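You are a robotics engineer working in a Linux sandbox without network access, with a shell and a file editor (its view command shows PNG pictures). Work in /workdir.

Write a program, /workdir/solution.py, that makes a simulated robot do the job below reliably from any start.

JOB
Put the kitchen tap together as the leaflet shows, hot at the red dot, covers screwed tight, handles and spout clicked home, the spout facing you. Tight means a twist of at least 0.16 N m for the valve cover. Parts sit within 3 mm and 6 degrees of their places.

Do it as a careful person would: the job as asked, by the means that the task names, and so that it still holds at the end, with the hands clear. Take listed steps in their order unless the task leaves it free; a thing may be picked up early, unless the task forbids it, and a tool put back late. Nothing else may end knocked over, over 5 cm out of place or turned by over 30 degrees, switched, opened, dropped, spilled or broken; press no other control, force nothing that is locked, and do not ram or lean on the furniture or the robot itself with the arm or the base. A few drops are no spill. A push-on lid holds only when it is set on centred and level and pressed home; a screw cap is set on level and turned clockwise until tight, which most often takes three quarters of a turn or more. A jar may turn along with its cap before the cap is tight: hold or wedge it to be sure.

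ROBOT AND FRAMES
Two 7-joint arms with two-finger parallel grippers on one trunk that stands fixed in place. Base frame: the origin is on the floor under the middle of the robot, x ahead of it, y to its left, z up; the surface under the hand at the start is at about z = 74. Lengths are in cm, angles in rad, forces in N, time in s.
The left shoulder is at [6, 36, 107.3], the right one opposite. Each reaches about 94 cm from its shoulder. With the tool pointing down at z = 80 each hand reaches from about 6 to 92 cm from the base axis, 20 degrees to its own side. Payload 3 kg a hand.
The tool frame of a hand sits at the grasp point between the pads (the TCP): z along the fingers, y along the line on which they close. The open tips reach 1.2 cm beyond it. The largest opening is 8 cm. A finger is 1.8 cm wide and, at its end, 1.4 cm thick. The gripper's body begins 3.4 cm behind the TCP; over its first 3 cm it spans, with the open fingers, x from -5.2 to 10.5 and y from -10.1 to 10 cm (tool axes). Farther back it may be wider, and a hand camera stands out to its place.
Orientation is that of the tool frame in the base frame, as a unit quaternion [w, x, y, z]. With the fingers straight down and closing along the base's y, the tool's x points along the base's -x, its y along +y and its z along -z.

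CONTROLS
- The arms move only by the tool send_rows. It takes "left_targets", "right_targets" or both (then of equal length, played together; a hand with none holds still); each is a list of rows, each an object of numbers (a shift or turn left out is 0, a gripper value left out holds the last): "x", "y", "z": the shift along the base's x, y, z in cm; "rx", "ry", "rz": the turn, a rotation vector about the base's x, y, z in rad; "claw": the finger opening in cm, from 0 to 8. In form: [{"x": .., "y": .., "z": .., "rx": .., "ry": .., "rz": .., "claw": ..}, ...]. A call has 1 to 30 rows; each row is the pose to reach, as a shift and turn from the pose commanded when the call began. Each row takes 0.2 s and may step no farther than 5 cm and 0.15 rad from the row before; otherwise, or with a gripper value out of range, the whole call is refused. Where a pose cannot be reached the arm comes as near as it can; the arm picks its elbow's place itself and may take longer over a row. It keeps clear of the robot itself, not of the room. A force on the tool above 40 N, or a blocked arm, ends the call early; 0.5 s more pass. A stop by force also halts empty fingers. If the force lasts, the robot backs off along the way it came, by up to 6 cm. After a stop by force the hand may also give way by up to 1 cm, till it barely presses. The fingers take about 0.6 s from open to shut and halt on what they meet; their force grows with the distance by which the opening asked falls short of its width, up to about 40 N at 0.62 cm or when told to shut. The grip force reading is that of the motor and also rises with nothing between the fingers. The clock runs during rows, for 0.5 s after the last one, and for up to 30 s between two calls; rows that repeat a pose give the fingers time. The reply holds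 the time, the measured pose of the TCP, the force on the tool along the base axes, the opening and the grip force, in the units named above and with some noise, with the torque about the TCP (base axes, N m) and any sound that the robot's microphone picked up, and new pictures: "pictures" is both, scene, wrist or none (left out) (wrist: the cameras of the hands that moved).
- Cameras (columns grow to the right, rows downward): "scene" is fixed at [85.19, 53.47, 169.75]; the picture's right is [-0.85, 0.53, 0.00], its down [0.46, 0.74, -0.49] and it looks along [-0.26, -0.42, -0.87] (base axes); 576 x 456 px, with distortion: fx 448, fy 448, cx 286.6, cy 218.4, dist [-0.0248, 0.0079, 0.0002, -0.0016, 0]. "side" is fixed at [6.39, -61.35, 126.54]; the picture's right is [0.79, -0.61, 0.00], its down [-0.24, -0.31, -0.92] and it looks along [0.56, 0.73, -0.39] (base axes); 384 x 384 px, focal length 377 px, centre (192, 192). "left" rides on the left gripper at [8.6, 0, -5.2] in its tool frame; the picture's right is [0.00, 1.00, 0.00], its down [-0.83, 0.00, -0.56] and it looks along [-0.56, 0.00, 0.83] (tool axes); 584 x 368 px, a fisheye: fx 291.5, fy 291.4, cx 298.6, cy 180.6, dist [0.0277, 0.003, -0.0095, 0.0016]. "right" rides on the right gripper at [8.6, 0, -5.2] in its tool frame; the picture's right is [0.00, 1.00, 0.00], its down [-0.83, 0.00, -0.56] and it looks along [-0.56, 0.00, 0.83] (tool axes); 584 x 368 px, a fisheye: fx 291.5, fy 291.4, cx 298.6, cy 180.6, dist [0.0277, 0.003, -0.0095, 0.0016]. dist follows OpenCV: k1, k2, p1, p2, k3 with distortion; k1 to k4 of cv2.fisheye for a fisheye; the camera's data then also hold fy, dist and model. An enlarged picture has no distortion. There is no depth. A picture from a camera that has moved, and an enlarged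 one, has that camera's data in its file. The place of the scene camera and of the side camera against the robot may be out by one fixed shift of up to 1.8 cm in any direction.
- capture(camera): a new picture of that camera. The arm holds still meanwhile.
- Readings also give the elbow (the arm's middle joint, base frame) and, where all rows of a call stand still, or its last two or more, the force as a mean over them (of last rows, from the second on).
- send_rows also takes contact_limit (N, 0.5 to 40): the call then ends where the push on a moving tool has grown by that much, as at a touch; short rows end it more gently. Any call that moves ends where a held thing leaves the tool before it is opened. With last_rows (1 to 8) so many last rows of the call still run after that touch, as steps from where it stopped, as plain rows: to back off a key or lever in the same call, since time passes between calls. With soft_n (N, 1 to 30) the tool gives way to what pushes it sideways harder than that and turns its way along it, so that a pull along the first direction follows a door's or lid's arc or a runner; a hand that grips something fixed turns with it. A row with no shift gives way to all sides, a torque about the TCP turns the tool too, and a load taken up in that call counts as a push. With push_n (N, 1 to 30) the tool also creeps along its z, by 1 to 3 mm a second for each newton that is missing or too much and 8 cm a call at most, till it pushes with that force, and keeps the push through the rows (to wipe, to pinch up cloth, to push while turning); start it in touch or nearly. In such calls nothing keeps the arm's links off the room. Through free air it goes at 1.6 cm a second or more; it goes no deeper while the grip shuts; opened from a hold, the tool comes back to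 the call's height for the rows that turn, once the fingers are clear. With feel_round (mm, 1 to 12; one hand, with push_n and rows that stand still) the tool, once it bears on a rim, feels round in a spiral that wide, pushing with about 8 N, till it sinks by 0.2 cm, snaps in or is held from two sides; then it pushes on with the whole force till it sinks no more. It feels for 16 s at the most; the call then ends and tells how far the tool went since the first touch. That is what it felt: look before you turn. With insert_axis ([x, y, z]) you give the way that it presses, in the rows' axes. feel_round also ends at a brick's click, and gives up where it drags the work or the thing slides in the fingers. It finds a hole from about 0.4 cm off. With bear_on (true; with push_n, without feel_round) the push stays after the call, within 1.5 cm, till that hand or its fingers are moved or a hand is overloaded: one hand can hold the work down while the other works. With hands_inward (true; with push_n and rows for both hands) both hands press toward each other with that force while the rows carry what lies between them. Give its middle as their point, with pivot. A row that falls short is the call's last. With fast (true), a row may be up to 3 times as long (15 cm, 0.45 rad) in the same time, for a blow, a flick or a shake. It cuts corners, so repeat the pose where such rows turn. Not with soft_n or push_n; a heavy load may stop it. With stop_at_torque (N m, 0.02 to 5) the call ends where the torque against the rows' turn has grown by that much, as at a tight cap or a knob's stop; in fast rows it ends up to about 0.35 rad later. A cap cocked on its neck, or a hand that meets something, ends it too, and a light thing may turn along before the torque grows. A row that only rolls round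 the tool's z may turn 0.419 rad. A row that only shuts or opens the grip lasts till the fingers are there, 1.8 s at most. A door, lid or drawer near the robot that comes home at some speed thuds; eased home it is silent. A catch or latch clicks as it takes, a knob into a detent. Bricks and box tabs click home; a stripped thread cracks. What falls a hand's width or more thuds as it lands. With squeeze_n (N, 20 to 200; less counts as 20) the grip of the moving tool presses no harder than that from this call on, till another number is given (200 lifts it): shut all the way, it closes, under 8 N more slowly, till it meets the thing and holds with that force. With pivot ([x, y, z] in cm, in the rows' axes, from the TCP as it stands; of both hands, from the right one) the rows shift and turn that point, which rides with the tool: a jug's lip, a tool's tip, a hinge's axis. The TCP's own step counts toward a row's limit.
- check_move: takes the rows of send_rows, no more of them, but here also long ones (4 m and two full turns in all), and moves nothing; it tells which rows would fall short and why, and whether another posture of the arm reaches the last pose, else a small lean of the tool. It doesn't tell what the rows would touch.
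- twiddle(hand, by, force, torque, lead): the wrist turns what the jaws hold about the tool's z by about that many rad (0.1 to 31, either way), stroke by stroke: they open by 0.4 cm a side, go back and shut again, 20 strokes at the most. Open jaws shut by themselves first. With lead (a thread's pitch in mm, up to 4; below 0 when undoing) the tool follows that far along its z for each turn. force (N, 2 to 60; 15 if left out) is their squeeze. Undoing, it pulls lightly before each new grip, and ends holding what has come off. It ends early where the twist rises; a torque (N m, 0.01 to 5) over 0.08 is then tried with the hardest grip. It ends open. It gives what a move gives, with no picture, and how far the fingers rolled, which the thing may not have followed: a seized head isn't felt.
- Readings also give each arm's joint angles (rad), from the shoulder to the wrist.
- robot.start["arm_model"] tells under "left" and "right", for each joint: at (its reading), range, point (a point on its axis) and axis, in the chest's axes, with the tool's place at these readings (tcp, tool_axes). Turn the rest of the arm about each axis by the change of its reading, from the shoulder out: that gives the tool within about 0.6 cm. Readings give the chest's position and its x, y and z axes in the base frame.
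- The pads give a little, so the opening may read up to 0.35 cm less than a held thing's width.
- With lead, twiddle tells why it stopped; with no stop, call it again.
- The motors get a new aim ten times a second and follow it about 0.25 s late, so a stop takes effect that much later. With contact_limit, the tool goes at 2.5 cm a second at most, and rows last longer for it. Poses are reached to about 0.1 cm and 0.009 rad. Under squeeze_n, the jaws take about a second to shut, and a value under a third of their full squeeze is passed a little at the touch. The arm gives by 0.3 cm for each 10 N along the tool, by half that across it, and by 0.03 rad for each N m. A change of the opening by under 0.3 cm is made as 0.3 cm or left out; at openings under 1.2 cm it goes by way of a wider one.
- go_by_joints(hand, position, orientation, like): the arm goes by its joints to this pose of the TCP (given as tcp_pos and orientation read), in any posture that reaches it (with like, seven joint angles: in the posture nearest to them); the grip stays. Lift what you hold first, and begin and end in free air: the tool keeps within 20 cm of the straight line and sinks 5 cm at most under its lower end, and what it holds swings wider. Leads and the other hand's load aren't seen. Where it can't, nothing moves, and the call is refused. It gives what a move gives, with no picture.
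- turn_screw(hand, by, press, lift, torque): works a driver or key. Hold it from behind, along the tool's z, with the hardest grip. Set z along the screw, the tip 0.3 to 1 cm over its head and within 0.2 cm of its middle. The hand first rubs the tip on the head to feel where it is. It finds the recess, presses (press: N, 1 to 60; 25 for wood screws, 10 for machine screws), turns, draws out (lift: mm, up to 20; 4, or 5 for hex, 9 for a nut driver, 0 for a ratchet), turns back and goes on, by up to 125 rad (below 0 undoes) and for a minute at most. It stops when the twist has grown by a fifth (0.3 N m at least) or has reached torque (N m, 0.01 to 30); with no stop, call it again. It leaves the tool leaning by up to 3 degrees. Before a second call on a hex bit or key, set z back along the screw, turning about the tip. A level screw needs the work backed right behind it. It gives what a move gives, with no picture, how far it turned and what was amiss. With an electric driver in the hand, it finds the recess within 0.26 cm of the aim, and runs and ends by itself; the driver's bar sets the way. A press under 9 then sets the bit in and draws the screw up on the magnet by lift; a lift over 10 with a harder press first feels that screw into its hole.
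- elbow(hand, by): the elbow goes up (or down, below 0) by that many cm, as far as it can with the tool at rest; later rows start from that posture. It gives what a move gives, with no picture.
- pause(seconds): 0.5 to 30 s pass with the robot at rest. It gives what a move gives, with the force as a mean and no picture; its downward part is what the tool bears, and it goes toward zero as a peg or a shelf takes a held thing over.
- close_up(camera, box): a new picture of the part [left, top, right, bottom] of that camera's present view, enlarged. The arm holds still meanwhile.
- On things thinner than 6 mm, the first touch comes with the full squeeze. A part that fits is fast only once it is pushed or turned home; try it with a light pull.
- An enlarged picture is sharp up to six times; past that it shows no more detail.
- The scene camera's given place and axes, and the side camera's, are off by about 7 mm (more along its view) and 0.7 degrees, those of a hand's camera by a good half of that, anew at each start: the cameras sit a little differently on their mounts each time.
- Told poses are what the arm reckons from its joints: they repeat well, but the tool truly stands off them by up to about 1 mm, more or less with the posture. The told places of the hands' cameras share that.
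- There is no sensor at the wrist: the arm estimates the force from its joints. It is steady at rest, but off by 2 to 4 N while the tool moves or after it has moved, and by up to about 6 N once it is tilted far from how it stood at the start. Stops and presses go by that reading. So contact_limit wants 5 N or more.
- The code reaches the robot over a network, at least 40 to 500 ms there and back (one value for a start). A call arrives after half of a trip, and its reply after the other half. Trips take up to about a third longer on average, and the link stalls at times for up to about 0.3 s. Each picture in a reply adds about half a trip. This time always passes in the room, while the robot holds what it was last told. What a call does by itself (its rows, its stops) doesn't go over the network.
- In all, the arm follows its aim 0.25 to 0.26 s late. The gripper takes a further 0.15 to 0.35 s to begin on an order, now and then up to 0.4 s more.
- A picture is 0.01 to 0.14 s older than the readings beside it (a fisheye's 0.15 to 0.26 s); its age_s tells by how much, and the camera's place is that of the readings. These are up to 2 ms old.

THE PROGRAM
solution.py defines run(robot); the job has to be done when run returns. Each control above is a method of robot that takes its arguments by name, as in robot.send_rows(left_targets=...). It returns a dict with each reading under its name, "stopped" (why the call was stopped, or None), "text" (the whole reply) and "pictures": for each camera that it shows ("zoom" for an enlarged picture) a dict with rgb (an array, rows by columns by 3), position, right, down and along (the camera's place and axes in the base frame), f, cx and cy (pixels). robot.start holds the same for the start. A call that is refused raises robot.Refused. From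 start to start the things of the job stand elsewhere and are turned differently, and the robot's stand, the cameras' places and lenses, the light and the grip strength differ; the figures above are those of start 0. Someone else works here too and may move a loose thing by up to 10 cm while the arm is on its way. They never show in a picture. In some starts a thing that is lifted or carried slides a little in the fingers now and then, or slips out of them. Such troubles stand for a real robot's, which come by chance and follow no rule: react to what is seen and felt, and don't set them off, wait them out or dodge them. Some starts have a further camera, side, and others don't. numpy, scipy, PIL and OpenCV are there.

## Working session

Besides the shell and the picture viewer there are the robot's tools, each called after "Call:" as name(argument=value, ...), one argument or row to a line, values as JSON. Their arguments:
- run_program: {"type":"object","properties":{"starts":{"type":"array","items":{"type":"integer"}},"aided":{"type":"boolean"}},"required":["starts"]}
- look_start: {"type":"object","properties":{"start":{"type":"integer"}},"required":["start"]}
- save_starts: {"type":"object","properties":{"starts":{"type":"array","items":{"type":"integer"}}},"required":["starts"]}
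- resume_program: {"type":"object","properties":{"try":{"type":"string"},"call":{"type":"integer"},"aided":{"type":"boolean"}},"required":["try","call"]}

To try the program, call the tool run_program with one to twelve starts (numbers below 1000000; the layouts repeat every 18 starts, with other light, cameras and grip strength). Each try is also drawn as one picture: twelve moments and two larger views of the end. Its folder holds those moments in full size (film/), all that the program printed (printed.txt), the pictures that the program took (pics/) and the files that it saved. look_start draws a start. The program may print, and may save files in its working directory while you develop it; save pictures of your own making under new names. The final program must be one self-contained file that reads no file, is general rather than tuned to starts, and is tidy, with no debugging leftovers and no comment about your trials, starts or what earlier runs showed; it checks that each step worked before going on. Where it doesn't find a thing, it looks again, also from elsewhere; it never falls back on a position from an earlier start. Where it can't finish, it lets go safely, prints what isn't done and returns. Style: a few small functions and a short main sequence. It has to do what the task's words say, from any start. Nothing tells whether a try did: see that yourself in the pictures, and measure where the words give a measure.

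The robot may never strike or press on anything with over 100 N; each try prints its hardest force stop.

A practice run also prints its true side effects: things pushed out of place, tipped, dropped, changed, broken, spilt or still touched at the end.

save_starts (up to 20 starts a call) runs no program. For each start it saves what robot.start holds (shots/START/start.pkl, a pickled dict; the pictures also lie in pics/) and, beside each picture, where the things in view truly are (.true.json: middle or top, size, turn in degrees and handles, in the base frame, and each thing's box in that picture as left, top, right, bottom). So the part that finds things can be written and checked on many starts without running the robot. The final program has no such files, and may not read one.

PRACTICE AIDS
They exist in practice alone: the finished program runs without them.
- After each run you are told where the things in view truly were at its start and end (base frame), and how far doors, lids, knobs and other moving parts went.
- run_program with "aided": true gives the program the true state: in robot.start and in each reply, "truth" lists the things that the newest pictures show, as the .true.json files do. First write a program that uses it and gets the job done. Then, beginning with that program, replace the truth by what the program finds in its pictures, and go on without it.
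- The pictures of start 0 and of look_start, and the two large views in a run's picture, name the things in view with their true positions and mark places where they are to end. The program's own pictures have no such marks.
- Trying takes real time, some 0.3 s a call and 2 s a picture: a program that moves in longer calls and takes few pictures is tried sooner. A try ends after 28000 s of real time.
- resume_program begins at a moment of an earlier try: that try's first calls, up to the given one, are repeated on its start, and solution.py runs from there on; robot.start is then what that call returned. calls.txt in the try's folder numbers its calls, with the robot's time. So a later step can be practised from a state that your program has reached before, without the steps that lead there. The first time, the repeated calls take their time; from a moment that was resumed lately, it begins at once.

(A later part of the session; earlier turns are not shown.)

```bash
cd /workdir/dev; cat src/40_arm.py src/50_bench.py
```

```text
# ---------------------------------------------------------------- the arms

DOWN = pose(turn=np.pi * Y)                                      # tool pointing down, camera toward the robot
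CAMERA = pose((8.6, 0, -5.2), -0.5966 * Y) @ spin(np.pi / 2)     # a hand's camera in its tool frame
BODY = [(-2.2, -10.1, -6, 2.2, 10.1, -3.4), (-3.3, -10.1, -10, 3.3, 10.1, -6),
        (-5.3, -1.8, -8.5, 11, 1.8, -4.5), (-4.8, -4.8, -29, 4.8, 4.8, -10)]
FOLDED, STRETCHED, WRIST_TURN = 25.0, 71.9, 2.86                 # from shoulder to wrist; last joint, to either side


def finger_boxes(opening):
    near = opening / 2
    sizes = ((near + 1.5, -0.6, 1.25), (near + 2.7, -3.4, -0.6))
    return [(-0.9, y0, z0, 0.9, y1, z1) for far, z0, z1 in sizes for y0, y1 in ((near, far), (-far, -near))]


def distance_to_boxes(points, boxes):
    boxes = np.array(boxes)
    outside = np.maximum(boxes[:, :3] - points[:, None], points[:, None] - boxes[:, 3:])
    return norm(np.maximum(outside, 0)).min(initial=9)


def lowest(T, boxes):
    """Height over the table of the lowest corner of some boxes that ride with the tool."""
    return T[2, 3] - TABLE + (np.reshape(boxes, (-1, 2, 3)) * T[2, :3]).min(1).sum(1).min()


def viewpoint(point, distance, heading, slant):
    """Tool pose from which its camera looks at a point, slanting from straight down toward a heading."""
    return pose(point) @ spin(heading) @ pose(turn=(0.5966 - slant) * Y) @ DOWN @ pose(-apply(CAMERA, distance * Z))


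def hover(T):
    """The pose, backed off from T, from which the hand's camera sees what lies at T."""
    return raised(T @ pose(-7 * Z), 2)


def rows_for(path, start):
    """The rows of a path; their turns run on past half a revolution."""
    rows, turn = [], np.zeros(3)
    for T in path:
        short = rotvec(T @ inv(start))
        turn = min(short, short - 2 * np.pi * unit(short), key=lambda other: norm(other - turn))
        rows.append(dict(zip(("x", "y", "z", "rx", "ry", "rz"), map(float, np.r_[T[:3, 3] - start[:3, 3], turn]))))
    return rows


class Arm:
    """One arm with its gripper and camera. load is the part it holds, with its pose in the tool frame."""

    def __init__(self, robot, side):
        self.robot, self.side, self.sign = robot, side, 1 if side == "left" else -1
        self.shoulder, self.home = np.array([6, 36 * self.sign, 107.3]), [38, 50 * self.sign, 108]
        self.reply, self.lens = robot.start, robot.start["pictures"][side]
        self.mount, self.table_tint, self.load = np.eye(4), None, None
        self.gape, self.clicks = 8.0, 0

    def reading(self, name):
        return self.reply[f"{self.side}_{name}"]

    @property
    def pose(self):
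        return pose(self.reading("tcp_pos"), Rotation.from_quat(np.roll(self.reading("orientation"), -1)).as_rotvec())

    def heading(self, point):
        return bearing(point - self.shoulder)

    def wrist(self, T):
        """The middle of the wrist, and the direction in which the forearm bulges there."""
        behind, z = apply(T, -20.7 * Z), T[:3, 2]
        bulge = unit(cross(self.shoulder - behind + 30 * Z, z))
        return behind + 8.8 * cross(z, bulge), bulge

    def coordinates(self, T):
        """Position, tilt and turn of the tool; the turn is counted within the range of the last joint."""
        tilt = unit(cross(-Z, T[:3, 2])) * angle(-Z, T[:3, 2])
        middle = self.heading(apply(T, -20.7 * Z)) - 0.77 * self.sign
        return np.r_[T[:3, 3], tilt, middle + wrap(bearing((pose(turn=-tilt) @ T @ DOWN)[:, 0]) - middle)]

    def slack(self, T):
        """How far the arm is, at a pose, from the ends of its elbow's range (cm) and of its last joint (rad)."""
        twist = self.coordinates(T)[6] - self.heading(apply(T, -20.7 * Z)) + 0.77 * self.sign
        span = norm(self.wrist(T)[0] - self.shoulder)
        return min(STRETCHED - span, span - FOLDED), WRIST_TURN - abs(twist)

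    def drawn_in(self, T):
        """The same pose, or one nearer to the shoulder at that height if the arm would be at full stretch."""
        out = self.wrist(T)[0] - self.shoulder
        beyond = norm(out[:2]) - np.sqrt((STRETCHED - 1.5) ** 2 - out[2] ** 2)
        return pose(-max(beyond, 0) * unit(out * (1, 1, 0))) @ T

    def reaches(self, T):
        stretch, twist = self.slack(T)
        return stretch > 0.6 and twist > 0.15

    def clearance(self, T, cloud, opening, load=None):
        """Least distance from the hand, the forearm and the load to the obstacles; the fingers may near the table."""
        local, (wrist, bulge) = apply(inv(T), cloud), self.wrist(T)
        near_body = local[(local[:, 2] < -0.2) & (np.abs(local[:, 0]) < 14.2) & (np.abs(local[:, 1]) < 13.3)]
        gaps = [distance_to_boxes(near_body, BODY), lowest(T, BODY),
                distance_to_boxes(local[norm(local) < 10.5], finger_boxes(opening))]
        forearm = wrist + 20 * unit(self.shoulder + 30 * Z - wrist)
        for end in (wrist, wrist + 8.5 * bulge):
            high = cloud[cloud[:, 2] > end[2] - 11]
            gaps += [end[2] - TABLE - 7, distance_to_segment(high, end, forearm).min(initial=20) - 7]
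        if load:
            boxes = [np.r_[piece.min(0), piece.max(0)] for piece in load.kind.shape.pieces]
            local = apply(inv(load.pose), local)
            near = norm(local - load.kind.shape.middle) < load.kind.shape.radius + 4
            gaps += [distance_to_boxes(local[near], boxes), lowest(T @ load.pose, boxes)]
        return min(gaps)

    def route(self, stops, step=4.0, turn=0.13):
        """Poses in short steps through the stops, turning the way that the wrist can."""
        path, stops = [], [self.coordinates(T) for T in stops]
        for a, b in zip(stops, stops[1:]):
            n = np.ceil(max(norm(b[:3] - a[:3]) / step, np.hypot(norm(b[3:6] - a[3:6]), b[6] - a[6]) / turn))
            path += [pose(c[:3], c[3:6]) @ spin(c[6]) @ DOWN for c in np.linspace(a, b, int(n) + 1)[1:]]
        return path

    def can_follow(self, stops):
        path = self.route([self.pose] + stops, step=30, turn=0.8)[:30]
        try:
            answer = self.robot.check_move(**{f"{self.side}_targets": rows_for(path, self.pose)})
        except self.robot.Refused:
            return True
        return f"{self.side} hand would fall short" not in answer

    def send(self, rows, **options):
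        """Play rows; returns why the call was stopped, if it was."""
        self.reply = self.robot.send_rows(**{f"{self.side}_targets": rows}, **options)
        self.clicks += "snap" in self.reply["text"]
        if self.load and ("left the tool" in (self.reply["stopped"] or "") or self.reading("opening") < 0.4):
            name, self.load = self.load.kind.name, None
            raise Trouble(f"the {name} slipped out of the fingers")
        return self.reply["stopped"]

    def follow(self, path, **options):
        for i in range(0, len(path), 20):
            stopped = self.send(rows_for(path[i:i + 20], self.pose), **options)
            if stopped:
                return stopped
        return None

    def move(self, *stops, step=4.0, **options):
        """Move through free air and come to rest."""
        stopped = self.follow(self.route([self.pose, *stops], step) + [stops[-1]] * 2, **options)
        if stopped or norm(self.pose[:3, 3] - stops[-1][:3, 3]) > 1:
            raise Trouble(f"the {self.side} arm {'met something' if stopped else 'fell short'}")

    def back_off(self):
        """Draw the hand up and back, as far as it will go."""
        self.follow(self.route([self.pose, raised(self.pose, 3), hover(self.pose)], step=1.5))

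    def lift_elbow(self):
        """Bring the elbow back up if it has swung out to a side, where it could meet a wall."""
        sideways = unit(cross(Z, self.wrist(self.pose)[0] - self.shoulder))
        if abs((self.reading("elbow") - self.shoulder) @ sideways) > 9:
            self.reply = self.robot.elbow(hand=self.side, by=30)

    def untwist(self):
        """Bring the arm back to its usual posture if its wrist has flipped over."""
        if abs(self.reading("joint angles")[4]) > 2.2:
            self.back_off()
            self.reply = self.robot.go_by_joints(hand=self.side, position=self.home, orientation=[0, 0, 1, 0],
                                                 like=list(self.robot.start[f"{self.side}_joint angles"]))

    def open(self, gape):
        self.gape, self.load = gape, None
        self.send([{"claw": float(gape)}])

    def shut(self):
        """Shut the jaws, a second time if a stop by force has halted them."""
        if self.send([{"claw": 0.0}]):
            self.send([{"claw": 0.0}])

    def capture(self):
        return Picture(self.robot.capture(camera=self.side)["pictures"][self.side], self.mount)

    def look(self, point, radius):
        """An enlarged picture of a ball round a point."""
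        view = Picture(self.lens)
        view.pose = self.pose @ CAMERA @ self.mount
        centre, half = view.project(point), max(radius * view.scale(point), 24)
        low, high = (np.clip(centre + d, 0, view.rgb.shape[1::-1]).astype(int) for d in (-half, half))
        if (high - low).min() < 12:
            raise Trouble(f"the {self.side} camera cannot see the place")
        reply = self.robot.close_up(camera=self.side, box=[*map(int, low), *map(int, high)])
        return Picture(reply["pictures"]["zoom"], self.mount)


# ---------------------------------------------------------------- the bench: what is where

WORK_AREA = np.array([(28, -62), (100, 66)])
# For each round of looking: the points looked at (y for the left arm), distance, heading off the arm's own, slant.
ROUNDS = [[((58, 22), 46, 0, 0.45), ((78, 20), 42, 0, 0.3), ((94, 16), 46, 0.15, 0.6)],
          [((48, 12), 36, -0.9, 0.4), ((84, 4), 34, -0.7, 0.3), ((84, 38), 36, 0, 0.45), ((54, 44), 38, -0.6, 0.4)],
          [((42, 30), 40, -2.4, 0.4), ((68, 0), 32, -1.6, 0.45), ((76, 18), 34, -2.6, 0.2), ((70, 50), 38, 0.8, 0.4)]]


def in_work_area(points):
    return np.all((points[..., :2] > WORK_AREA[0]) & (points[..., :2] < WORK_AREA[1]), axis=-1)


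def poses_on_table(xs, ys, yaws):
    return np.array([pose((x, y, TABLE), yaw * Z) for x, y, yaw in product(xs, ys, yaws)])


def landmarks(y):
    """The dot, the post's mouth and the middle socket's mouth, in the tap's frame."""
    return np.array([(DOT_X, y, BOARD_TOP), (0, y, 10.6), (0, 0, 9.8)])


def sight_tap(picture, T, reach):
    """The pose near T at which the tap suits one picture, whatever the error in the camera's place."""
    along = picture.pose[:3, 2]
    T = search(picture, TAP, [pose(k * reach * along) @ T for k in np.linspace(-0.9, 0.9, 9)], reach, along, 0.12)[0]
    return refine([picture], TAP, T, (0.3, 0.3, 0.3, 0.01, 0.01, 0.02), reaches=(0.25, 0.12, 0.06, 0.04))[1]


class Bench:
    """The two arms and what they know of the table."""

    def __init__(self, robot):
        self.robot, self.arms = robot, [Arm(robot, "left"), Arm(robot, "right")]
        self.fixed, self.loose, self.fitted, self.post_y, self.tried = {}, [], {}, {}, []

    @property
    def tap(self):
        return self.fixed[TAP]

    def other(self, arm):
        return self.arms[arm is self.arms[0]]

    def seat(self, kind, place):
        return self.tap @ pose((0, self.post_y[place], kind.seat))

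    def forget(self, part):
        self.loose = [other for other in self.loose if other is not part]

    def tries_at(self, T):
        return sum(np.allclose(T, other, atol=0.2) for other in self.tried)

    def obstacles(self, without=None, hand=None):
        """Points on all that is known to be on the table, and on one hand."""
        parts = [part for part in [*self.loose, *self.fitted.values()] if part is not without]
        things = [*self.fixed.items(), *((part.kind.shape, part.pose) for part in parts)]
        clouds = [np.empty((0, 3))] + [apply(T, shape.cloud) for shape, T in things]
        if hand:
            clouds += [apply(hand.pose, block(box[:3], box[3:], 2.5)) for box in BODY + finger_boxes(8)]
            if hand.load:
                clouds.append(apply(hand.pose @ hand.load.pose, hand.load.kind.shape.cloud))
        return np.vstack(clouds)

    def travel(self, arm, goal):
        """Take an arm to a pose, no higher over the things than it needs to."""
        cloud = self.obstacles(hand=self.other(arm))

        def room(T):
            return min(arm.clearance(T, cloud, arm.reading("opening"), arm.load), arm.slack(T)[0] + 2)

        if room(arm.pose) < 0.5:
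            arm.back_off()
        needed = np.clip(min(room(arm.pose), room(goal)) - 0.2, 0.2, 2.0)
        for height in (TABLE, 88, 94, 98, 103, 109, 116):
            stops = [arm.drawn_in(raised(T, max(0, height - T[2, 3]))) for T in (arm.pose, goal)] + [goal]
            if all(room(T) > needed for T in arm.route([arm.pose] + stops, step=2.5, turn=0.2)):
                arm.move(*stops)
                return arm.lift_elbow()
        raise Trouble(f"there is no free way for the {arm.side} arm")

    def park(self, arm):
        if norm(arm.pose[:3, 3] - arm.home) > 2:
            self.travel(arm, pose(arm.home) @ DOWN)

    def can_follow(self, arm, stops):
        self.park(self.other(arm))
        return arm.can_follow(stops)

    def aim(self, arm, point, distance, heading, slant):
        """Turn an arm's camera on a point, as nearly from the given side and slant as there is room for."""
        cloud = self.obstacles(hand=self.other(arm))
        changes = sorted(product(np.arange(-6, 7) * 0.25, (0, 0.15, -0.15, 0.3, -0.3, 0.45), (0, 6, 12)),
                         key=lambda c: abs(c[0]) + 2 * abs(c[1]) + 0.1 * c[2])
        for turn, tilt, back in changes:
            T = viewpoint(point, distance + back, heading + turn, slant + tilt)
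            if arm.reaches(T) and arm.clearance(T, cloud, arm.reading("opening")) > 3:
                return self.travel(arm, T)
        raise Trouble(f"the {arm.side} camera finds no place to look from")

    def stations(self, number):
        """Take the arms through a round of looking; yields the arm at each place."""
        for arm in self.arms:
            self.park(self.other(arm))
            for (x, y), distance, turn, slant in ROUNDS[number % len(ROUNDS)]:
                point = np.array([x, y * arm.sign, TABLE])
                self.aim(arm, point, distance, arm.heading(point) + turn * arm.sign, slant)
                yield arm

    def measure(self):
        """Find the tap, the rack and the leaflet, and calibrate both cameras on the tap."""
        taken = []
        for number in range(len(ROUNDS)):
            for arm in self.stations(number):
                picture = arm.capture()
                if arm.table_tint is None:
                    arm.table_tint = np.median(picture.tint[:FINGER_ROW][in_work_area(picture.ground())[:FINGER_ROW]])
                taken.append((arm, picture, picture.things(arm.table_tint)))
            self.fixed = {}
            self.find_fixtures([view[1:] for view in taken])
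            if TAP in self.fixed:
                break
        else:
            raise Trouble("the tap's body was not found")
        self.calibrate()
        for arm, picture, _ in taken:
            picture.pose = picture.told @ arm.mount
        self.find_fixtures([view[1:] for view in taken])

    def find_fixtures(self, views):
        def look_for(shape, frame, size, xs, ys, enough):
            if shape in self.fixed:
                grid = self.fixed[shape][None]
            else:
                grid = poses_on_table(np.arange(*xs, 2), np.arange(*ys, 2), np.linspace(-0.6, 0.6, 7))
            score, T = place_outline(views, frame, size, grid)
            if score > enough:
                self.fixed[shape] = T

        if TAP not in self.fixed:
            look_for(TAP, pose(1.9 * Z), (6, 13.5), (45, 88), (-30, 36), 0.6)
        if TAP in self.fixed:
            look_for(RACK, pose(Z), (7.7, 3), (45, 92), (-50, 56), 0.6)
            look_for(LEAFLET, PAGE, (14.9, 21), (self.tap[0, 3] + 12, 108), (-30, 40), 0.3)

    def picture_tap(self, arm):
        """Enlarged pictures of both posts from several sides, each with the post's y."""
        taken = []
        for distance, turn, slant in ((38, 0, 0.4), (22, 1.2, 0.55), (20, 0, 0.6), (22, -1.2, 0.55), (28, -2.5, 0.3)):
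            centre = apply(self.tap, 8 * Z)
            self.aim(arm, centre, distance, arm.heading(centre) + turn * arm.sign, slant)
            if not taken:
                picture, guesses = arm.look(centre, 15), [self.tap @ spin(a) for a in np.arange(-0.15, 0.16, 0.03)]
                T = search(picture, TAP, guesses, 3, cell=0.25)[0]
                self.fixed[TAP] = refine([picture], TAP, T, ON_TABLE, reaches=(0.5, 0.25, 0.12))[1]
            taken += [(arm, arm.look(apply(self.tap, [-1, 0.8 * y, 8]), 6.5), y) for y in (POST_Y, -POST_Y)]
        return taken

    def calibrate(self):
        """Solve for the tap's pose and for how each camera sits on its hand; see which post is the hot one."""
        taken = []
        for arm in self.arms:
            self.park(self.other(arm))
            taken += self.picture_tap(arm)
        guess, x = self.tap, np.zeros(15)

        def misses(x):
            self.fixed[TAP] = guess @ pose((x[12], x[13], 0), x[14] * Z)
            for arm, (shift, turn) in zip(self.arms, x[:12].reshape(2, 2, 3)):
                arm.mount = pose(0.6 * shift, 0.01 * turn)
            rows = [0.3 * x[:12]]
            for (arm, picture, y), pixels in zip(taken, sightings):
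                picture.pose, points = picture.told @ arm.mount, apply(self.tap, landmarks(y))
                rows.append((picture.project(points) - pixels).ravel() / picture.scale(points[1]) / 0.03)
            return np.concatenate(rows)

        for reach in (1.8, 0.4):
            sightings = [picture.project(apply(sight_tap(picture, self.tap, reach), landmarks(y)))
                         for _, picture, y in taken]
            x = least_squares(misses, x, loss="soft_l1").x
            if np.median(np.abs(misses(x))) > 6:
                raise Trouble("the pictures of the tap do not agree with each other")
        red_side = np.sign(sum(y * (picture.colours(pixels)[0, 0] @ [1, 0, -1])
                               for (_, picture, y), pixels in zip(taken, sightings)))
        self.post_y = {"hot": POST_Y * red_side, "cold": -POST_Y * red_side, "middle": 0.0}

    def fixtures_in(self, picture, margin):
        things = [*self.fixed.items(), *((part.kind.shape, part.pose) for part in self.fitted.values())]
        return np.any([picture.mask(shape, T, margin) for shape, T in things], axis=0)

    def things_in(self, picture, arm):
        return picture.things(arm.table_tint) & ~self.fixtures_in(picture, 0.3)

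    def scan(self, arm, near=None):
        """Bring the list of loose parts up to date with what an arm's camera shows (near a point, if one is given)."""
        picture = arm.capture()
        ground = picture.ground()
        in_view = in_work_area(ground) & (norm(ground - picture.eye) < 70)
        in_view[FINGER_ROW:] = in_view[:2] = False
        clear = in_view & ~self.fixtures_in(picture, 0.5)
        things = picture.things(arm.table_tint) & clear
        for part in self.loose:
            place = picture.mask(part.kind.shape, part.pose)
            in_plain_view = (clear & place).sum() > 0.7 * place.sum() > 0 and unit(picture.eye - part.middle)[2] > 0.7
            bare = in_plain_view and (things & place).sum() < 0.15 * place.sum()
            if bare and agreement(picture, part.kind.shape, part.pose, 0.1, 0.3)[0] < 0.3:
                self.forget(part)
            else:
                things &= ~picture.mask(part.kind.shape, part.pose, 0.8)
        count, labels = cv2.connectedComponents(cv2.dilate(things.astype(np.uint8), np.ones((5, 5), np.uint8)))
        for label in sorted(range(1, count), key=lambda label: -(labels == label).sum()):
            points = picture.meet(np.argwhere(things & (labels == label))[:, ::-1], (TABLE + 1.8) * Z)
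            if len(points) and len(points) > picture.scale(points[0]) ** 2 and in_view[labels == label].mean() > 0.97:
                (x, y), radius = cv2.minEnclosingCircle(points[:, :2].astype(np.float32))
                centre = np.array([x, y, TABLE + 1.8])
                if radius < 14 and (near is None or norm(centre - near) < 14 + radius):
                    part = self.identify(arm, centre, radius)
                    if part and not any(map(part.same_as, self.loose)):
                        self.loose = [other for other in self.loose if not part.overlaps(other)] + [part]
                        things &= ~picture.mask(part.kind.shape, part.pose, 0.8)

    def identify(self, arm, centre, radius):
        """The part that a blob is, if any."""
        picture = arm.look(centre, max(radius + 3, 5.5))
        kinds, reach = ([SPOUT], 4) if radius > 6 else ([VALVE, COVER, HANDLE, BUSH], 2)
        score, part = recognise(picture, self.things_in(picture, arm), picture.project(centre), kinds, reach)
        return part if score > 0.55 else None

    def look_over(self, arm):
        """Scan the table under an arm's hand, from further sides while a part is not accounted for."""
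        point = np.r_[arm.pose[:2, 3], TABLE]
        for turn in (0, 1.1, -1.1):
            self.aim(arm, point, 32, arm.heading(point) + turn * arm.sign, 0.3)
            self.scan(arm)
            if len(self.loose) + len(self.fitted) >= len(STEPS):
                break

    def look_on_ledges(self, kind):
        """Look for a part on top of the rack and of the tap's board, where its colour does not give it away."""
        for shape in filter(self.fixed.__contains__, LEDGES):
            spots, pictures = apply(self.fixed[shape], LEDGES[shape]), []
            point = spots.mean(0)
            arm = self.arms[int(point[1] < 0)]
            self.park(self.other(arm))
            for turn in (0, 1.1, -1.1):
                self.aim(arm, point, 30, arm.heading(point) + turn * arm.sign, 0.3)
                pictures.append(arm.look(point, shape.radius + 2))
            score, T = find_by_outline(pictures, kind, spots)
            if score > 0.58 * kind.clarity:
                self.loose.append(Part(kind, T, max(colour_of(picture, kind, T) for picture in pictures)))
                break

    def survey(self, number=0):
        for arm in self.stations(number):
            self.scan(arm)
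```

```bash
cd /workdir/dev; cat src/10_geometry.py src/20_parts.py; cat dbg.py m_resume.py tools.py
```

```text
"""Assemble the kitchen tap: valves, covers, handles, bush and spout, in the leaflet's order.

Lengths are in cm. A pose is a 4 x 4 matrix. A part's frame has its origin at the foot and z along its axis;
the tap's frame lies on the table under the middle socket, with x pointing away from the robot.
"""
from copy import copy
from dataclasses import dataclass
from functools import cached_property
from itertools import product

import cv2
import numpy as np
from scipy.optimize import least_squares
from scipy.spatial.transform import Rotation

TABLE = 74.0
X, Y, Z = np.eye(3)


class Trouble(Exception):
    """A step did not work, but may do so at another try."""


class Missing(Exception):
    """A thing that the job needs is nowhere to be seen."""


# ---------------------------------------------------------------- poses

def pose(at=(0, 0, 0), turn=(0, 0, 0)):
    T = np.eye(4)
    T[:3, :3], T[:3, 3] = cv2.Rodrigues(np.array(turn, float))[0], at
    return T


def spin(angle):
    return pose(turn=angle * Z)


def raised(T, height):
    return pose(height * Z) @ T


def apply(T, points):
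    return np.asarray(points, float) @ T[:3, :3].T + T[:3, 3]


def inv(T):
    return np.linalg.inv(T)


def rotvec(T):
    return Rotation.from_matrix(T[:3, :3]).as_rotvec()


def norm(v):
    return np.sqrt(np.einsum("...i,...i", v, v))


def cross(u, v):
    return u[[1, 2, 0]] * v[[2, 0, 1]] - u[[2, 0, 1]] * v[[1, 2, 0]]


def unit(v):
    return v / np.maximum(norm(v), 1e-9)[..., None]


def angle(u, v):
    return np.arccos(np.clip(u @ v, -1, 1))


def bearing(v):
    return np.arctan2(v[1], v[0])


def wrap(a):
    return (a + np.pi) % (2 * np.pi) - np.pi


def turns(n):
    return np.arange(n) * 2 * np.pi / n


def distance_to_segment(points, a, b):
    along = np.clip((points - a) @ (b - a) / ((b - a) @ (b - a)), 0, 1)
    return norm(points - a - np.outer(along, b - a))


# ---------------------------------------------------------------- shapes

@dataclass
class Rod:
    """A cylinder from a to b, wider at b by flare. rims names the ends that show; sides, whether its flanks do."""
    a: np.ndarray
    b: np.ndarray
    r: float
    bore: float = 0.0
    flare: float = 0.0
    rims: str = "ab"
    sides: bool = True

    @property
    def ends(self):
        return {"a": (self.a, self.r), "b": (self.b, self.r + self.flare)}

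    def ring(self, centre, r, step=0.2):
        axis = unit(self.b - self.a)
        u = unit(cross(axis, X if abs(axis[0]) < 0.9 else Y))
        t = turns(max(8, int(2 * np.pi * r / step)))[:, None]
        out = np.cos(t) * u + np.sin(t) * cross(axis, u)
        return centre + r * out, np.cross(axis, out)

    def surface(self):
        shares = np.linspace(0, 1, int(norm(self.b - self.a)) + 2)
        return np.vstack([self.ring(self.a + s * (self.b - self.a), self.r + s * self.flare, 0.7)[0] for s in shares])

    def hides(self, points, eye):
        """Which of the points lie in or behind this rod."""
        length = norm(self.b - self.a)
        axis, p, d = (self.b - self.a) / length, points - self.a, unit(eye - points)
        pz, dz = p @ axis, d @ axis + 1e-9
        p, d = p - np.outer(pz, axis), d - np.outer(dz, axis)
        dd = (d * d).sum(1) + 1e-9
        middle = -(p * d).sum(1) / dd
        core = self.r + min(self.flare, 0) - 0.03
        half = np.sqrt(np.maximum(middle ** 2 - ((p * p).sum(1) - core ** 2) / dd, 0))
        ends = np.sort([(0.02 - pz) / dz, (length - 0.02 - pz) / dz], axis=0)
        return np.maximum(np.maximum(middle - half, ends[0]), 0) < np.minimum(middle + half, ends[1])


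def upright(r, z0, z1, x=0.0, y=0.0, **looks):
    return Rod(np.array([x, y, z0]), np.array([x, y, z1]), r, **looks)


def line(a, b, step=0.2):
    """Points and tangents from a to b."""
    n = max(1, round(norm(b - a) / step))
    return a + np.outer((np.arange(n) + 0.5) / n, b - a), np.tile(unit(b - a), (n, 1))


def polygon(corners):
    corners = np.array(corners, float)
    return list(zip(corners, np.roll(corners, 1, axis=0)))


def rectangle(x, y, z=0.0):
    return polygon([(-x, -y, z), (x, -y, z), (x, y, z), (-x, y, z)])


def block(low, high, step=1.0):
    """Points on the faces of a box."""
    grid = np.array(list(product(*(np.linspace(a, b, int((b - a) / step) + 2) for a, b in zip(low, high)))))
    return grid[np.any((grid == low) | (grid == high), axis=1)]


class Shape:
    """A rigid thing made of rods and convex blocks, with further straight edges."""

    def __init__(self, rods=(), edges=(), blocks=()):
        self.rods = list(rods)
        self.pieces = [rod.surface() for rod in rods] + list(blocks)
        self.cloud = np.vstack(self.pieces)
        self.middle = (self.cloud.min(0) + self.cloud.max(0)) / 2
        self.radius = norm(self.cloud - self.middle).max()
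        self.creases = [line(a, b) for a, b in edges]
        for rod in rods:
            for centre, radius in map(rod.ends.get, rod.rims):
                self.creases += [rod.ring(centre, r) for r in (radius, rod.bore) if r]

    def behind(self, rods):
        """The same thing, partly hidden by further rods."""
        shape = copy(self)
        shape.rods = self.rods + rods
        return shape

    def outline(self, T, eye):
        """Points and tangents, in the thing's frame, of the edges that an eye sees with the thing at T."""
        eye, pieces = apply(inv(T), eye), list(self.creases)
        for rod in self.rods:
            axis = unit(rod.b - rod.a)
            across = cross(axis, eye - rod.a)
            ratio = rod.r / max(norm(across), 1e-6)
            if rod.sides and ratio < 0.3:
                side, near = unit(across), cross(unit(across), axis)
                for shift in (ratio * near + sign * np.sqrt(1 - ratio ** 2) * side for sign in (1, -1)):
                    pieces.append(line(*(centre + radius * shift for centre, radius in rod.ends.values())))
        points, tangents = (np.vstack(column) for column in zip(*pieces))
        seen = ~np.any([rod.hides(points, eye) for rod in self.rods], axis=0)
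        return points[seen], tangents[seen]


# ---------------------------------------------------------------- the things on the table

POST_Y, DOT_X, BOARD_TOP = 7.5, -4.1, 3.8
PLAIN = dict(rims="", sides=False)


def post(y):
    return [upright(1.9, 4.6, 9.8, y=y, rims="b", sides=False), upright(1.36, 9.8, 10.6, y=y, bore=1.03, rims="b")]


def tap_shape():
    rods = SOCKET.rods + [Rod(6.3 * Z - POST_Y * Y, 6.3 * Z + POST_Y * Y, 1.2, **PLAIN)]
    for y in (POST_Y, -POST_Y):
        dot = upright(0.7, BOARD_TOP - 0.1, BOARD_TOP, DOT_X, y, rims="b", sides=False)
        rods += post(y) + [dot, upright(2.6, BOARD_TOP, 4.6, y=y, **PLAIN)]
    return Shape(rods, rectangle(5.5, 13, BOARD_TOP), [block((-5.5, -13, 0), (5.5, 13, BOARD_TOP))])


def valve_shape(body):
    rods = [upright(1.1, 2.1, 3.0, **PLAIN), upright(0.95, 3.0, 3.13, rims="b", sides=False),
            upright(0.39, 3.13, 4.0, rims=""), *STEM.rods]
    lower, upper = ([apply(spin(a), [1.3, 0, z]) for a in turns(6)] for z in (2.1, 3.0))
    if body:
        rods += [upright(0.85, 0, 0.14, rims="a", sides=False), upright(0.98, 0.14, 2.1, rims="")]
    return Shape(rods, polygon(lower) + polygon(upper) + list(zip(lower, upper)))


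def handle_shape():
    rods = [upright(1.1, 0, 1.7, bore=0.46, rims="a"), upright(1.1, 1.7, 2.84, rims="b", sides=False),
            upright(0.92, 2.84, 3.2, rims="a", sides=False)]
    for out in (X, Y, -X, -Y):
        root, neck, knob, tip = (2.25 * Z + r * out for r in (1.1, 1.94, 2.49, 2.9))
        rods += [Rod(root, neck, 0.36, rims=""), Rod(neck, knob, 0.36, flare=0.16, rims=""),
                 Rod(knob, tip, 0.52, flare=-0.22, rims="b")]
    return Shape(rods)


def round_the_bend(a):
    """Takes the top of the spout's straight part along its bend by an angle."""
    return pose((-6, 0, 13), -a * Y) @ pose((6, 0, -13))


def spout_shape():
    bend = [apply(round_the_bend(a), 13 * Z) for a in np.linspace(0, np.pi, 11)]
    rods = SPIGOT.rods + [upright(1.1, 4, 13, rims=""), upright(1.1, 11.9, 13, x=-12, rims=""),
                          upright(1.25, 10.4, 11.9, x=-12)]
    return Shape(rods + [Rod(a, b, 1.1, rims="") for a, b in zip(bend, bend[1:])])


POST = Shape(post(0))
STEM = Shape([upright(0.39, 4.0, 5.86, rims=""), upright(0.39, 5.86, 6.1, flare=-0.13, rims="b")])
SOCKET = Shape([upright(2.0, 4.6, 9.8, bore=1.4, rims="b", sides=False)])
SPIGOT = Shape([upright(1.0, 0.25, 2.8, rims="a"), upright(0.8, 0, 0.25, rims="a", sides=False), upright(1.25, 2.8, 4)])
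VALVE_HEAD = valve_shape(body=False)
FLANGE = Shape([upright(1.7, 2, 2.9, bore=1.06, rims="b")])
TAP = tap_shape()
RACK = Shape(blocks=[block((-7.6, -2.9, 0), (7.6, 2.9, 1.4))])
LEDGES = {RACK: list(product((-5, 0, 5), [0], [1.4])), TAP: list(product((-3, 3), range(-10, 11, 5), [BOARD_TOP]))}
PAGE = pose((6.75, 0, 13.25), -1.1 * Y)
LEAFLET = Shape(blocks=[np.vstack([apply(PAGE, block((-14.9, -21, -0.1), (14.9, 21, 0), 1.4)),
                                   block((18, -21, 0), (19.3, 21, 10), 3)])])


@dataclass(eq=False)
class Kind:
    """A kind of part, how it is held, and how it sits in the tap."""
    name: str
    shape: Shape
    alike: int            # in how many turns about its axis it looks the same
    grip: float           # height over its foot at which the pads bear on it
    lead: float           # how far that place lies ahead of the tool's centre
    width: float          # opening of the jaws on it
    seat: float           # height of its foot over the table when it is home
    depth: float          # how far it sinks from the first possible touch until it is home
    rests: tuple          # tilts and rolls in which it may rest on the table
    jaws: float = 0.0     # direction in which the jaws close on it
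    bend: float = 0.0     # how far round its bend the jaws take it
    spares: tuple = ()    # further heights, leads and widths at which it can be held
    marks: tuple = ()     # radii and heights of rings on which it is red or blue
    clicks: bool = False  # whether it clicks home, turned a set way
    clarity: float = 0.9  # how much of its outline shows in a picture

    def on_table(self, tilt, roll):
        """Poses in which it touches the table with a tilt and a roll, turned every way."""
        T = pose(turn=tilt * X) @ spin(roll)
        T = raised(T, TABLE - apply(T, self.shape.cloud)[:, 2].min())
        return [spin(a) @ T for a in turns(24)[:24 // self.alike if np.sin(tilt) < 0.1 else 24]]


STANDING, HEAD_DOWN = (0, 0), (np.pi, 0)
ON_ONE_SPOKE = (0.84, np.pi / 12), (0.84, -np.pi / 12)
VALVE = Kind("valve", valve_shape(body=True), alike=6, grip=2.6, lead=0.9, width=2.2, seat=8.47, depth=2.13,
             rests=(STANDING, (1.49, np.pi / 6)), spares=((5.2, 0.5, 0.8),), marks=((0.7, 3.13), (0.99, 1.0)))
COVER = Kind("cover", Shape([upright(1.9, 0, 1.3, bore=1.45, rims="a"), upright(1.9, 1.3, 2.6, bore=0.51, rims="b")]),
             alike=24, grip=1.7, lead=0.3, width=3.75, seat=9.8, depth=4.3, rests=(STANDING, (np.pi / 2, 0), HEAD_DOWN))
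HANDLE = Kind("handle", handle_shape(), alike=4, grip=2.25, lead=0.15, width=2.7, seat=13.0, depth=1.5, clicks=True,
              rests=(STANDING, (1.065, np.pi / 4), HEAD_DOWN, *ON_ONE_SPOKE), jaws=np.pi / 4,
              spares=((0.65, 0.3, 2.2),), marks=((0.6, 3.2),), clarity=0.6)
BUSH = Kind("bush", Shape([upright(1.35, 0, 2, bore=1.06, rims="a"), upright(1.7, 2, 2.9, bore=1.06)]), alike=24,
            grip=2.45, lead=0.65, width=3.3, seat=7.8, depth=2.0, rests=(STANDING, (1.4, 0), HEAD_DOWN),
            spares=((0.8, 0.55, 2.7),))
SPOUT = Kind("spout", spout_shape(), alike=1, grip=13.0, lead=0.0, width=2.2, seat=7.82, depth=2.8, clicks=True,
             rests=((np.pi / 2, 0), (np.pi / 2, np.pi)), bend=0.4, clarity=0.5)
STEPS = [(VALVE, "hot"), (VALVE, "cold"), (COVER, "hot"), (COVER, "cold"), (HANDLE, "hot"), (HANDLE, "cold"),
         (BUSH, "middle"), (SPOUT, "middle")]


@dataclass(eq=False)
class Part:
    kind: Kind
    pose: np.ndarray
    colour: str = ""
    fast: bool = False

    @property
    def middle(self):
        return apply(self.pose, self.kind.shape.middle)

    @property
    def cloud(self):
        return apply(self.pose, self.kind.shape.cloud)

    @property
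    def floor(self):
        """Height over the table of what it rests on."""
        return self.cloud[:, 2].min() - TABLE

    @property
    def tilt(self):
        return angle(self.pose[:3, 2], Z)

    def same_as(self, other):
        in_line = angle(self.pose[:3, 2], other.pose[:3, 2]) < 0.15
        return self.kind is other.kind and in_line and norm(self.middle - other.middle) < 0.6

    def overlaps(self, other):
        return norm(self.cloud[:, None] - other.cloud).min() < 0.6 and norm(self.cloud - other.middle).min() < 1.5


import json, pickle as _pk, time as _time, sys as _sys
np.set_printoptions(precision=2, suppress=True, linewidth=170)
KINDS=(VALVE,COVER,HANDLE,BUSH,SPOUT)
_N=[0];_TRUTH=[None];_T0=[0]
def _xyz(T): return np.round(np.r_[T[:3,3],np.degrees(angle(T[:3,2],Z)),np.degrees(bearing(T[:3,0]))],2)
def _save(name,obj):
    _N[0]+=1;_pk.dump(obj,open(f'{_N[0]:03d}_{name}.pkl','wb'))
def _pic(p): return dict(rgb=p.rgb,fisheye=p.fisheye,focal=p.focal,centre=p.centre,dist=p.dist,told=p.told,pose=p.pose)
def _name(shape):
    for k in KINDS:
        if k.shape.cloud is shape.cloud: return k.name
    return [k for k,v in globals().items() if v is shape][0]
def _state(b): return dict(fixed={_name(k):v for k,v in b.fixed.items()},loose=[(p.kind.name,p.pose,p.colour) for p in b.loose],fitted=[(k[0].name,k[1],p.pose) for k,p in b.fitted.items()],post_y=b.post_y,mounts=[a.mount for a in b.arms],tints=[a.table_tint for a in b.arms])
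def _truth_of(name,near):
    c=[t for t in _TRUTH[0] or [] if name in t['name'].split()[-1]]
    return min(c,key=lambda t:norm(np.array(t['centre'])-near)) if c else None
def _wrap(name,post,pre=lambda *a:None):
    f=globals()[name]
    def g(*a,**k):
        t=_time.process_time();pre(*a);r=f(*a,**k);post(r,round(_time.process_time()-t,1),*a);return r
    globals()[name]=g
def _p_rec(r,t,picture,things,pixel,kinds,reach):
    s,p=r;print('   recognise',_N[0]+1,round(s,2),p.kind.name,p.colour,_xyz(p.pose),'cpu',t)
    _save('rec',dict(pic=_pic(picture),things=things,pixel=pixel,reach=reach,kind=p.kind.name,pose=p.pose,score=s))
_wrap('recognise',_p_rec)
def _p_out(r,t,pictures,kind,spots):
    print('LEDGE',_N[0]+1,kind.name,round(r[0],2),_xyz(r[1]),'cpu',t);_save('ledge',dict(pics=[_pic(p) for p in pictures],kind=kind.name,pose=r[1],score=r[0],spots=spots))
_wrap('find_by_outline',_p_out)
_wrap('place_outline',lambda r,t,*a: print('   outline',a[2],round(r[0],2),_xyz(r[1])))
_refine=refine
def refine(pictures,shape,T,spread,*a,**k):
    s,U=_refine(pictures,shape,T,spread,*a,**k)
    who=_sys._getframe(1).f_code.co_name
    if who=='settle': who=_sys._getframe(2).f_code.co_name
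    if who=='<genexpr>': who=_sys._getframe(3).f_code.co_name
    if who=='settle': who=_sys._getframe(4).f_code.co_name
    if who not in ('recognise','sight_tap'):
        _save('fit',dict(pics=[_pic(p) for p in pictures],kind=_name(shape),pose=U,guess=T,score=s,spread=spread,who=who))
        print('   fit',_N[0],who,_name(shape),round(s,2),_xyz(U))
    return s,U
def _p_plan(r,t,b,part,*a):
    c=lambda T:np.round(r.arm.coordinates(T)[[0,1,2,3,4,6]],1)
    print('PLAN',_T0[0],part.kind.name,part.colour,_xyz(part.pose)[:4].round(1),r and (r.arm.side,round(r.width,1),c(r.take),c(r.goal@inv(r.part.pose)@r.take),round(np.degrees(angle(r.goal[:3,2],Z)))),'cpu',t)
    _save('plan' if r else 'noplan',dict(_state(b),part=(part.kind.name,part.pose),args=a))
_wrap('plan_nudge',lambda r,t,*a: print('NUDGE',r and (r[0].side,r[0].coordinates(r[2]).round(1),round(r[3],1))));_wrap('plan_carry',_p_plan);_wrap('plan_clearing',_p_plan)
_wrap('plan_touch',lambda r,t,*a: print('  touch',_sys._getframe(3).f_code.co_name,r[0].side,np.round(r[0].coordinates(r[1]),1)))
_B=[0]
def _p_load(r,t,arm,ok=None):
    L=arm.load;D=L.pose@inv(_B[0]);t=_truth_of(L.kind.name,apply(arm.pose,L.middle));d=L.middle-apply(_B[0],L.kind.shape.middle)
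    big=norm(d)>.12 or norm(rotvec(D))>.04 or r is False
    tr=t and (apply(inv(arm.pose),t['centre'])-L.middle,t['tilt'],round(np.degrees(angle((arm.pose@L.pose)[:3,2],Z))))
    print('  LOAD' if big or tr and (norm(tr[0])>.2 or abs(tr[1]-tr[2])>2) else '   load',r is not False,arm.reading('opening'),d,rotvec(D),'true-fit',tr)
_wrap('check_load',_p_load,lambda arm:_B.__setitem__(0,arm.load.pose.copy()))
_wrap('sight_spout',lambda r,t,b,arm,g:_p_load(True,t,arm),lambda b,arm,g:_B.__setitem__(0,arm.load.pose.copy()))
_wrap('socket_shift',lambda r,t,*a: print('  shift',r[:3,3]))
_wrap('inspect',lambda r,t,b,p: print('  seen',p.kind.name,p.fast,None if r is None else (round(float(r[2,3]-p.pose[2,3]),2),round(np.degrees(rotvec(r@inv(p.pose))[2])))))
_wrap('push',lambda r,t,arm,T,beyond,limit: print('  push',limit,'left',round(r,2),'off',arm.pose[:2,3]-T[:2,3],'F',arm.reading('ft_force'),bool(arm.reply['stopped'])))
class _Spy:
    def __init__(s,r): s._r=r;s.n=0
    def __getattr__(s,name):
        f=getattr(s._r,name)
        if not callable(f) or name=='Refused': return f
        def g(**k):
            s.n+=1;r=f(**k);_TRUTH[0]=r.get('truth') or _TRUTH[0];_T0[0]=f"#{s.n}"
            odd=[l[:70] for l in r['text'].split('\n') if l.startswith('heard') or (name=='twiddle' or 'feel_round' in k) and not l.startswith(('left_','right_','chest','time_s','stop','strokes')) and 'joints allow' not in l]
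            if r.get('stopped') and 'changed by as much as was asked' not in r['stopped']: odd.append('STOP '+r['stopped'].split('): ')[-1][:60])
            if 'left_elbow' in r:
                sides=[x for x in ('left','right') if x+'_targets' in k or k.get('hand')==x]
                for x in sides: open('joints.txt','a').write(json.dumps([s.n,x,r[x+'_tcp_pos'],r[x+'_elbow'],r[x+'_joint angles']],default=lambda a:a.tolist())+'\n')
            if name=='check_move': odd=[f'{a}: {b}'[:140] for a,b in r.items() if 'fall short' in a]
            if odd: print('  #',s.n,name[:7],r.get('time_s'),*odd)
            return r
        return g
def _log():
    import builtins
    log=open('log.txt','w');real=builtins.print
    def tee(*a,**k):
        real(*a,file=log,flush=True)
        if str(a[0]).startswith(('Trying','Stopped','The ')): real(*a)
    globals()['print']=tee
_run=run
def run(robot):
    _log();_run(_Spy(robot));print('cpu',round(_time.process_time()))
_survey=Bench.survey
def survey(b,number=0):
    print('SURVEY',number);_survey(b,number);_save('state',_state(b))
    print('  loose',[(p.kind.name,p.colour,*np.round(p.middle[:2],1).tolist()) for p in b.loose])
Bench.survey=survey
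# practice only: go on from a saved state of the bench
_STATE='/workdir/runs/051_start85/357_plan.pkl';_FORGET=False
def _run(robot):
    d=_pk.load(open(_STATE,'rb'));KD={k.name:k for k in KINDS}
    robot._r.start['pictures']={s:robot.capture(camera=s)['pictures'][s] for s in ('left','right')}
    b=Bench(robot);b.fixed={globals()[k]:v for k,v in d['fixed'].items()};b.post_y=d['post_y']
    b.loose=[Part(KD[k],T,c) for k,T,c in d['loose'] if not(_FORGET and np.allclose(T,d['part'][1]))]
    b.fitted={(KD[k],pl):Part(KD[k],T,fast=True) for k,pl,T in d['fitted']}
    for a,m,t in zip(b.arms,d['mounts'],d['tints']): a.mount,a.table_tint=m,t
    recover(b)
    try:
        for step in [s for s in STEPS if s not in b.fitted][:_STEPS]: persist(b,install,*step)
    except Missing as m: print('Stopped',m)
    print('The steps are done.')
_STEPS=2
import sys,glob,json,pickle,cv2,numpy as np
sys.path.insert(0,'/workdir/dev')
from mont import mont
np.set_printoptions(precision=3,suppress=True,linewidth=160)
def source(): return ''.join(open(f).read() for f in sorted(glob.glob('/workdir/dev/src/*.py')))
import types
S=types.ModuleType('S');sys.modules['S']=S
for f in sorted(glob.glob('/workdir/dev/src/*.py')): exec(compile(open(f).read(),f,'exec'),S.__dict__)
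globals().update({k:v for k,v in S.__dict__.items() if not k.startswith('__')})
def overlay(pic,items,scale=1,text=None):
    im=cv2.resize(pic.rgb[...,::-1].copy(),None,fx=scale,fy=scale,interpolation=cv2.INTER_CUBIC)
    for shape,T in items:
        for u,v in (pic.project(apply(T,shape.outline(T,pic.eye)[0]))+.5)*scale-.5:
            if abs(u)<5000 and abs(v)<5000: cv2.circle(im,(int(u*16),int(v*16)),14,(0,255,0),-1,cv2.LINE_AA,4)
    if text: cv2.putText(im,text,(5,22),0,.7,(0,255,255),2)
    return im
def loadpic(path):
    d=json.load(open(path.replace('.png','.json')));d={k:(np.array(v) if isinstance(v,list) else v) for k,v in d.items()}
    d['rgb']=cv2.imread(path)[...,::-1].copy();return d
def mkpic(d):
    p=Picture.__new__(Picture);p.__dict__.update(d);p.smooth=cv2.GaussianBlur(p.rgb.astype(np.float32),(0,0),1.0);p.fields={};return p
def load(f):
    d=pickle.load(open(f,'rb'))
    if 'pic' in d: d['pic']=mkpic(d['pic'])
    if 'pics' in d: d['pics']=[mkpic(p) for p in d['pics']]
    return d
KINDS=(VALVE,COVER,HANDLE,BUSH,SPOUT)
SH={k.name:k.shape for k in KINDS};SH.update({k:v for k,v in S.__dict__.items() if isinstance(v,Shape)})
KD={k.name:k for k in KINDS}
def sq(im,n=584):
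    s=n/max(im.shape[:2]);im=cv2.resize(im,None,fx=s,fy=s);o=np.zeros((n,n,3),np.uint8);o[:im.shape[0],:im.shape[1]]=im[:n,:n];return o

class FakeRobot:
    Refused=RuntimeError
    start=pickle.load(open('/workdir/shots/0/start.pkl','rb'))
def bench_of(d):
    b=Bench(FakeRobot());b.fixed={SH[k]:v for k,v in d['fixed'].items()}
    b.loose=[Part(KD[k],T,c) for k,T,c in d['loose']];b.fitted={(KD[k],pl):Part(KD[k],T) for k,pl,T in d['fitted']};b.post_y=d['post_y']
    b.can_follow=lambda *a:True
    return b
```

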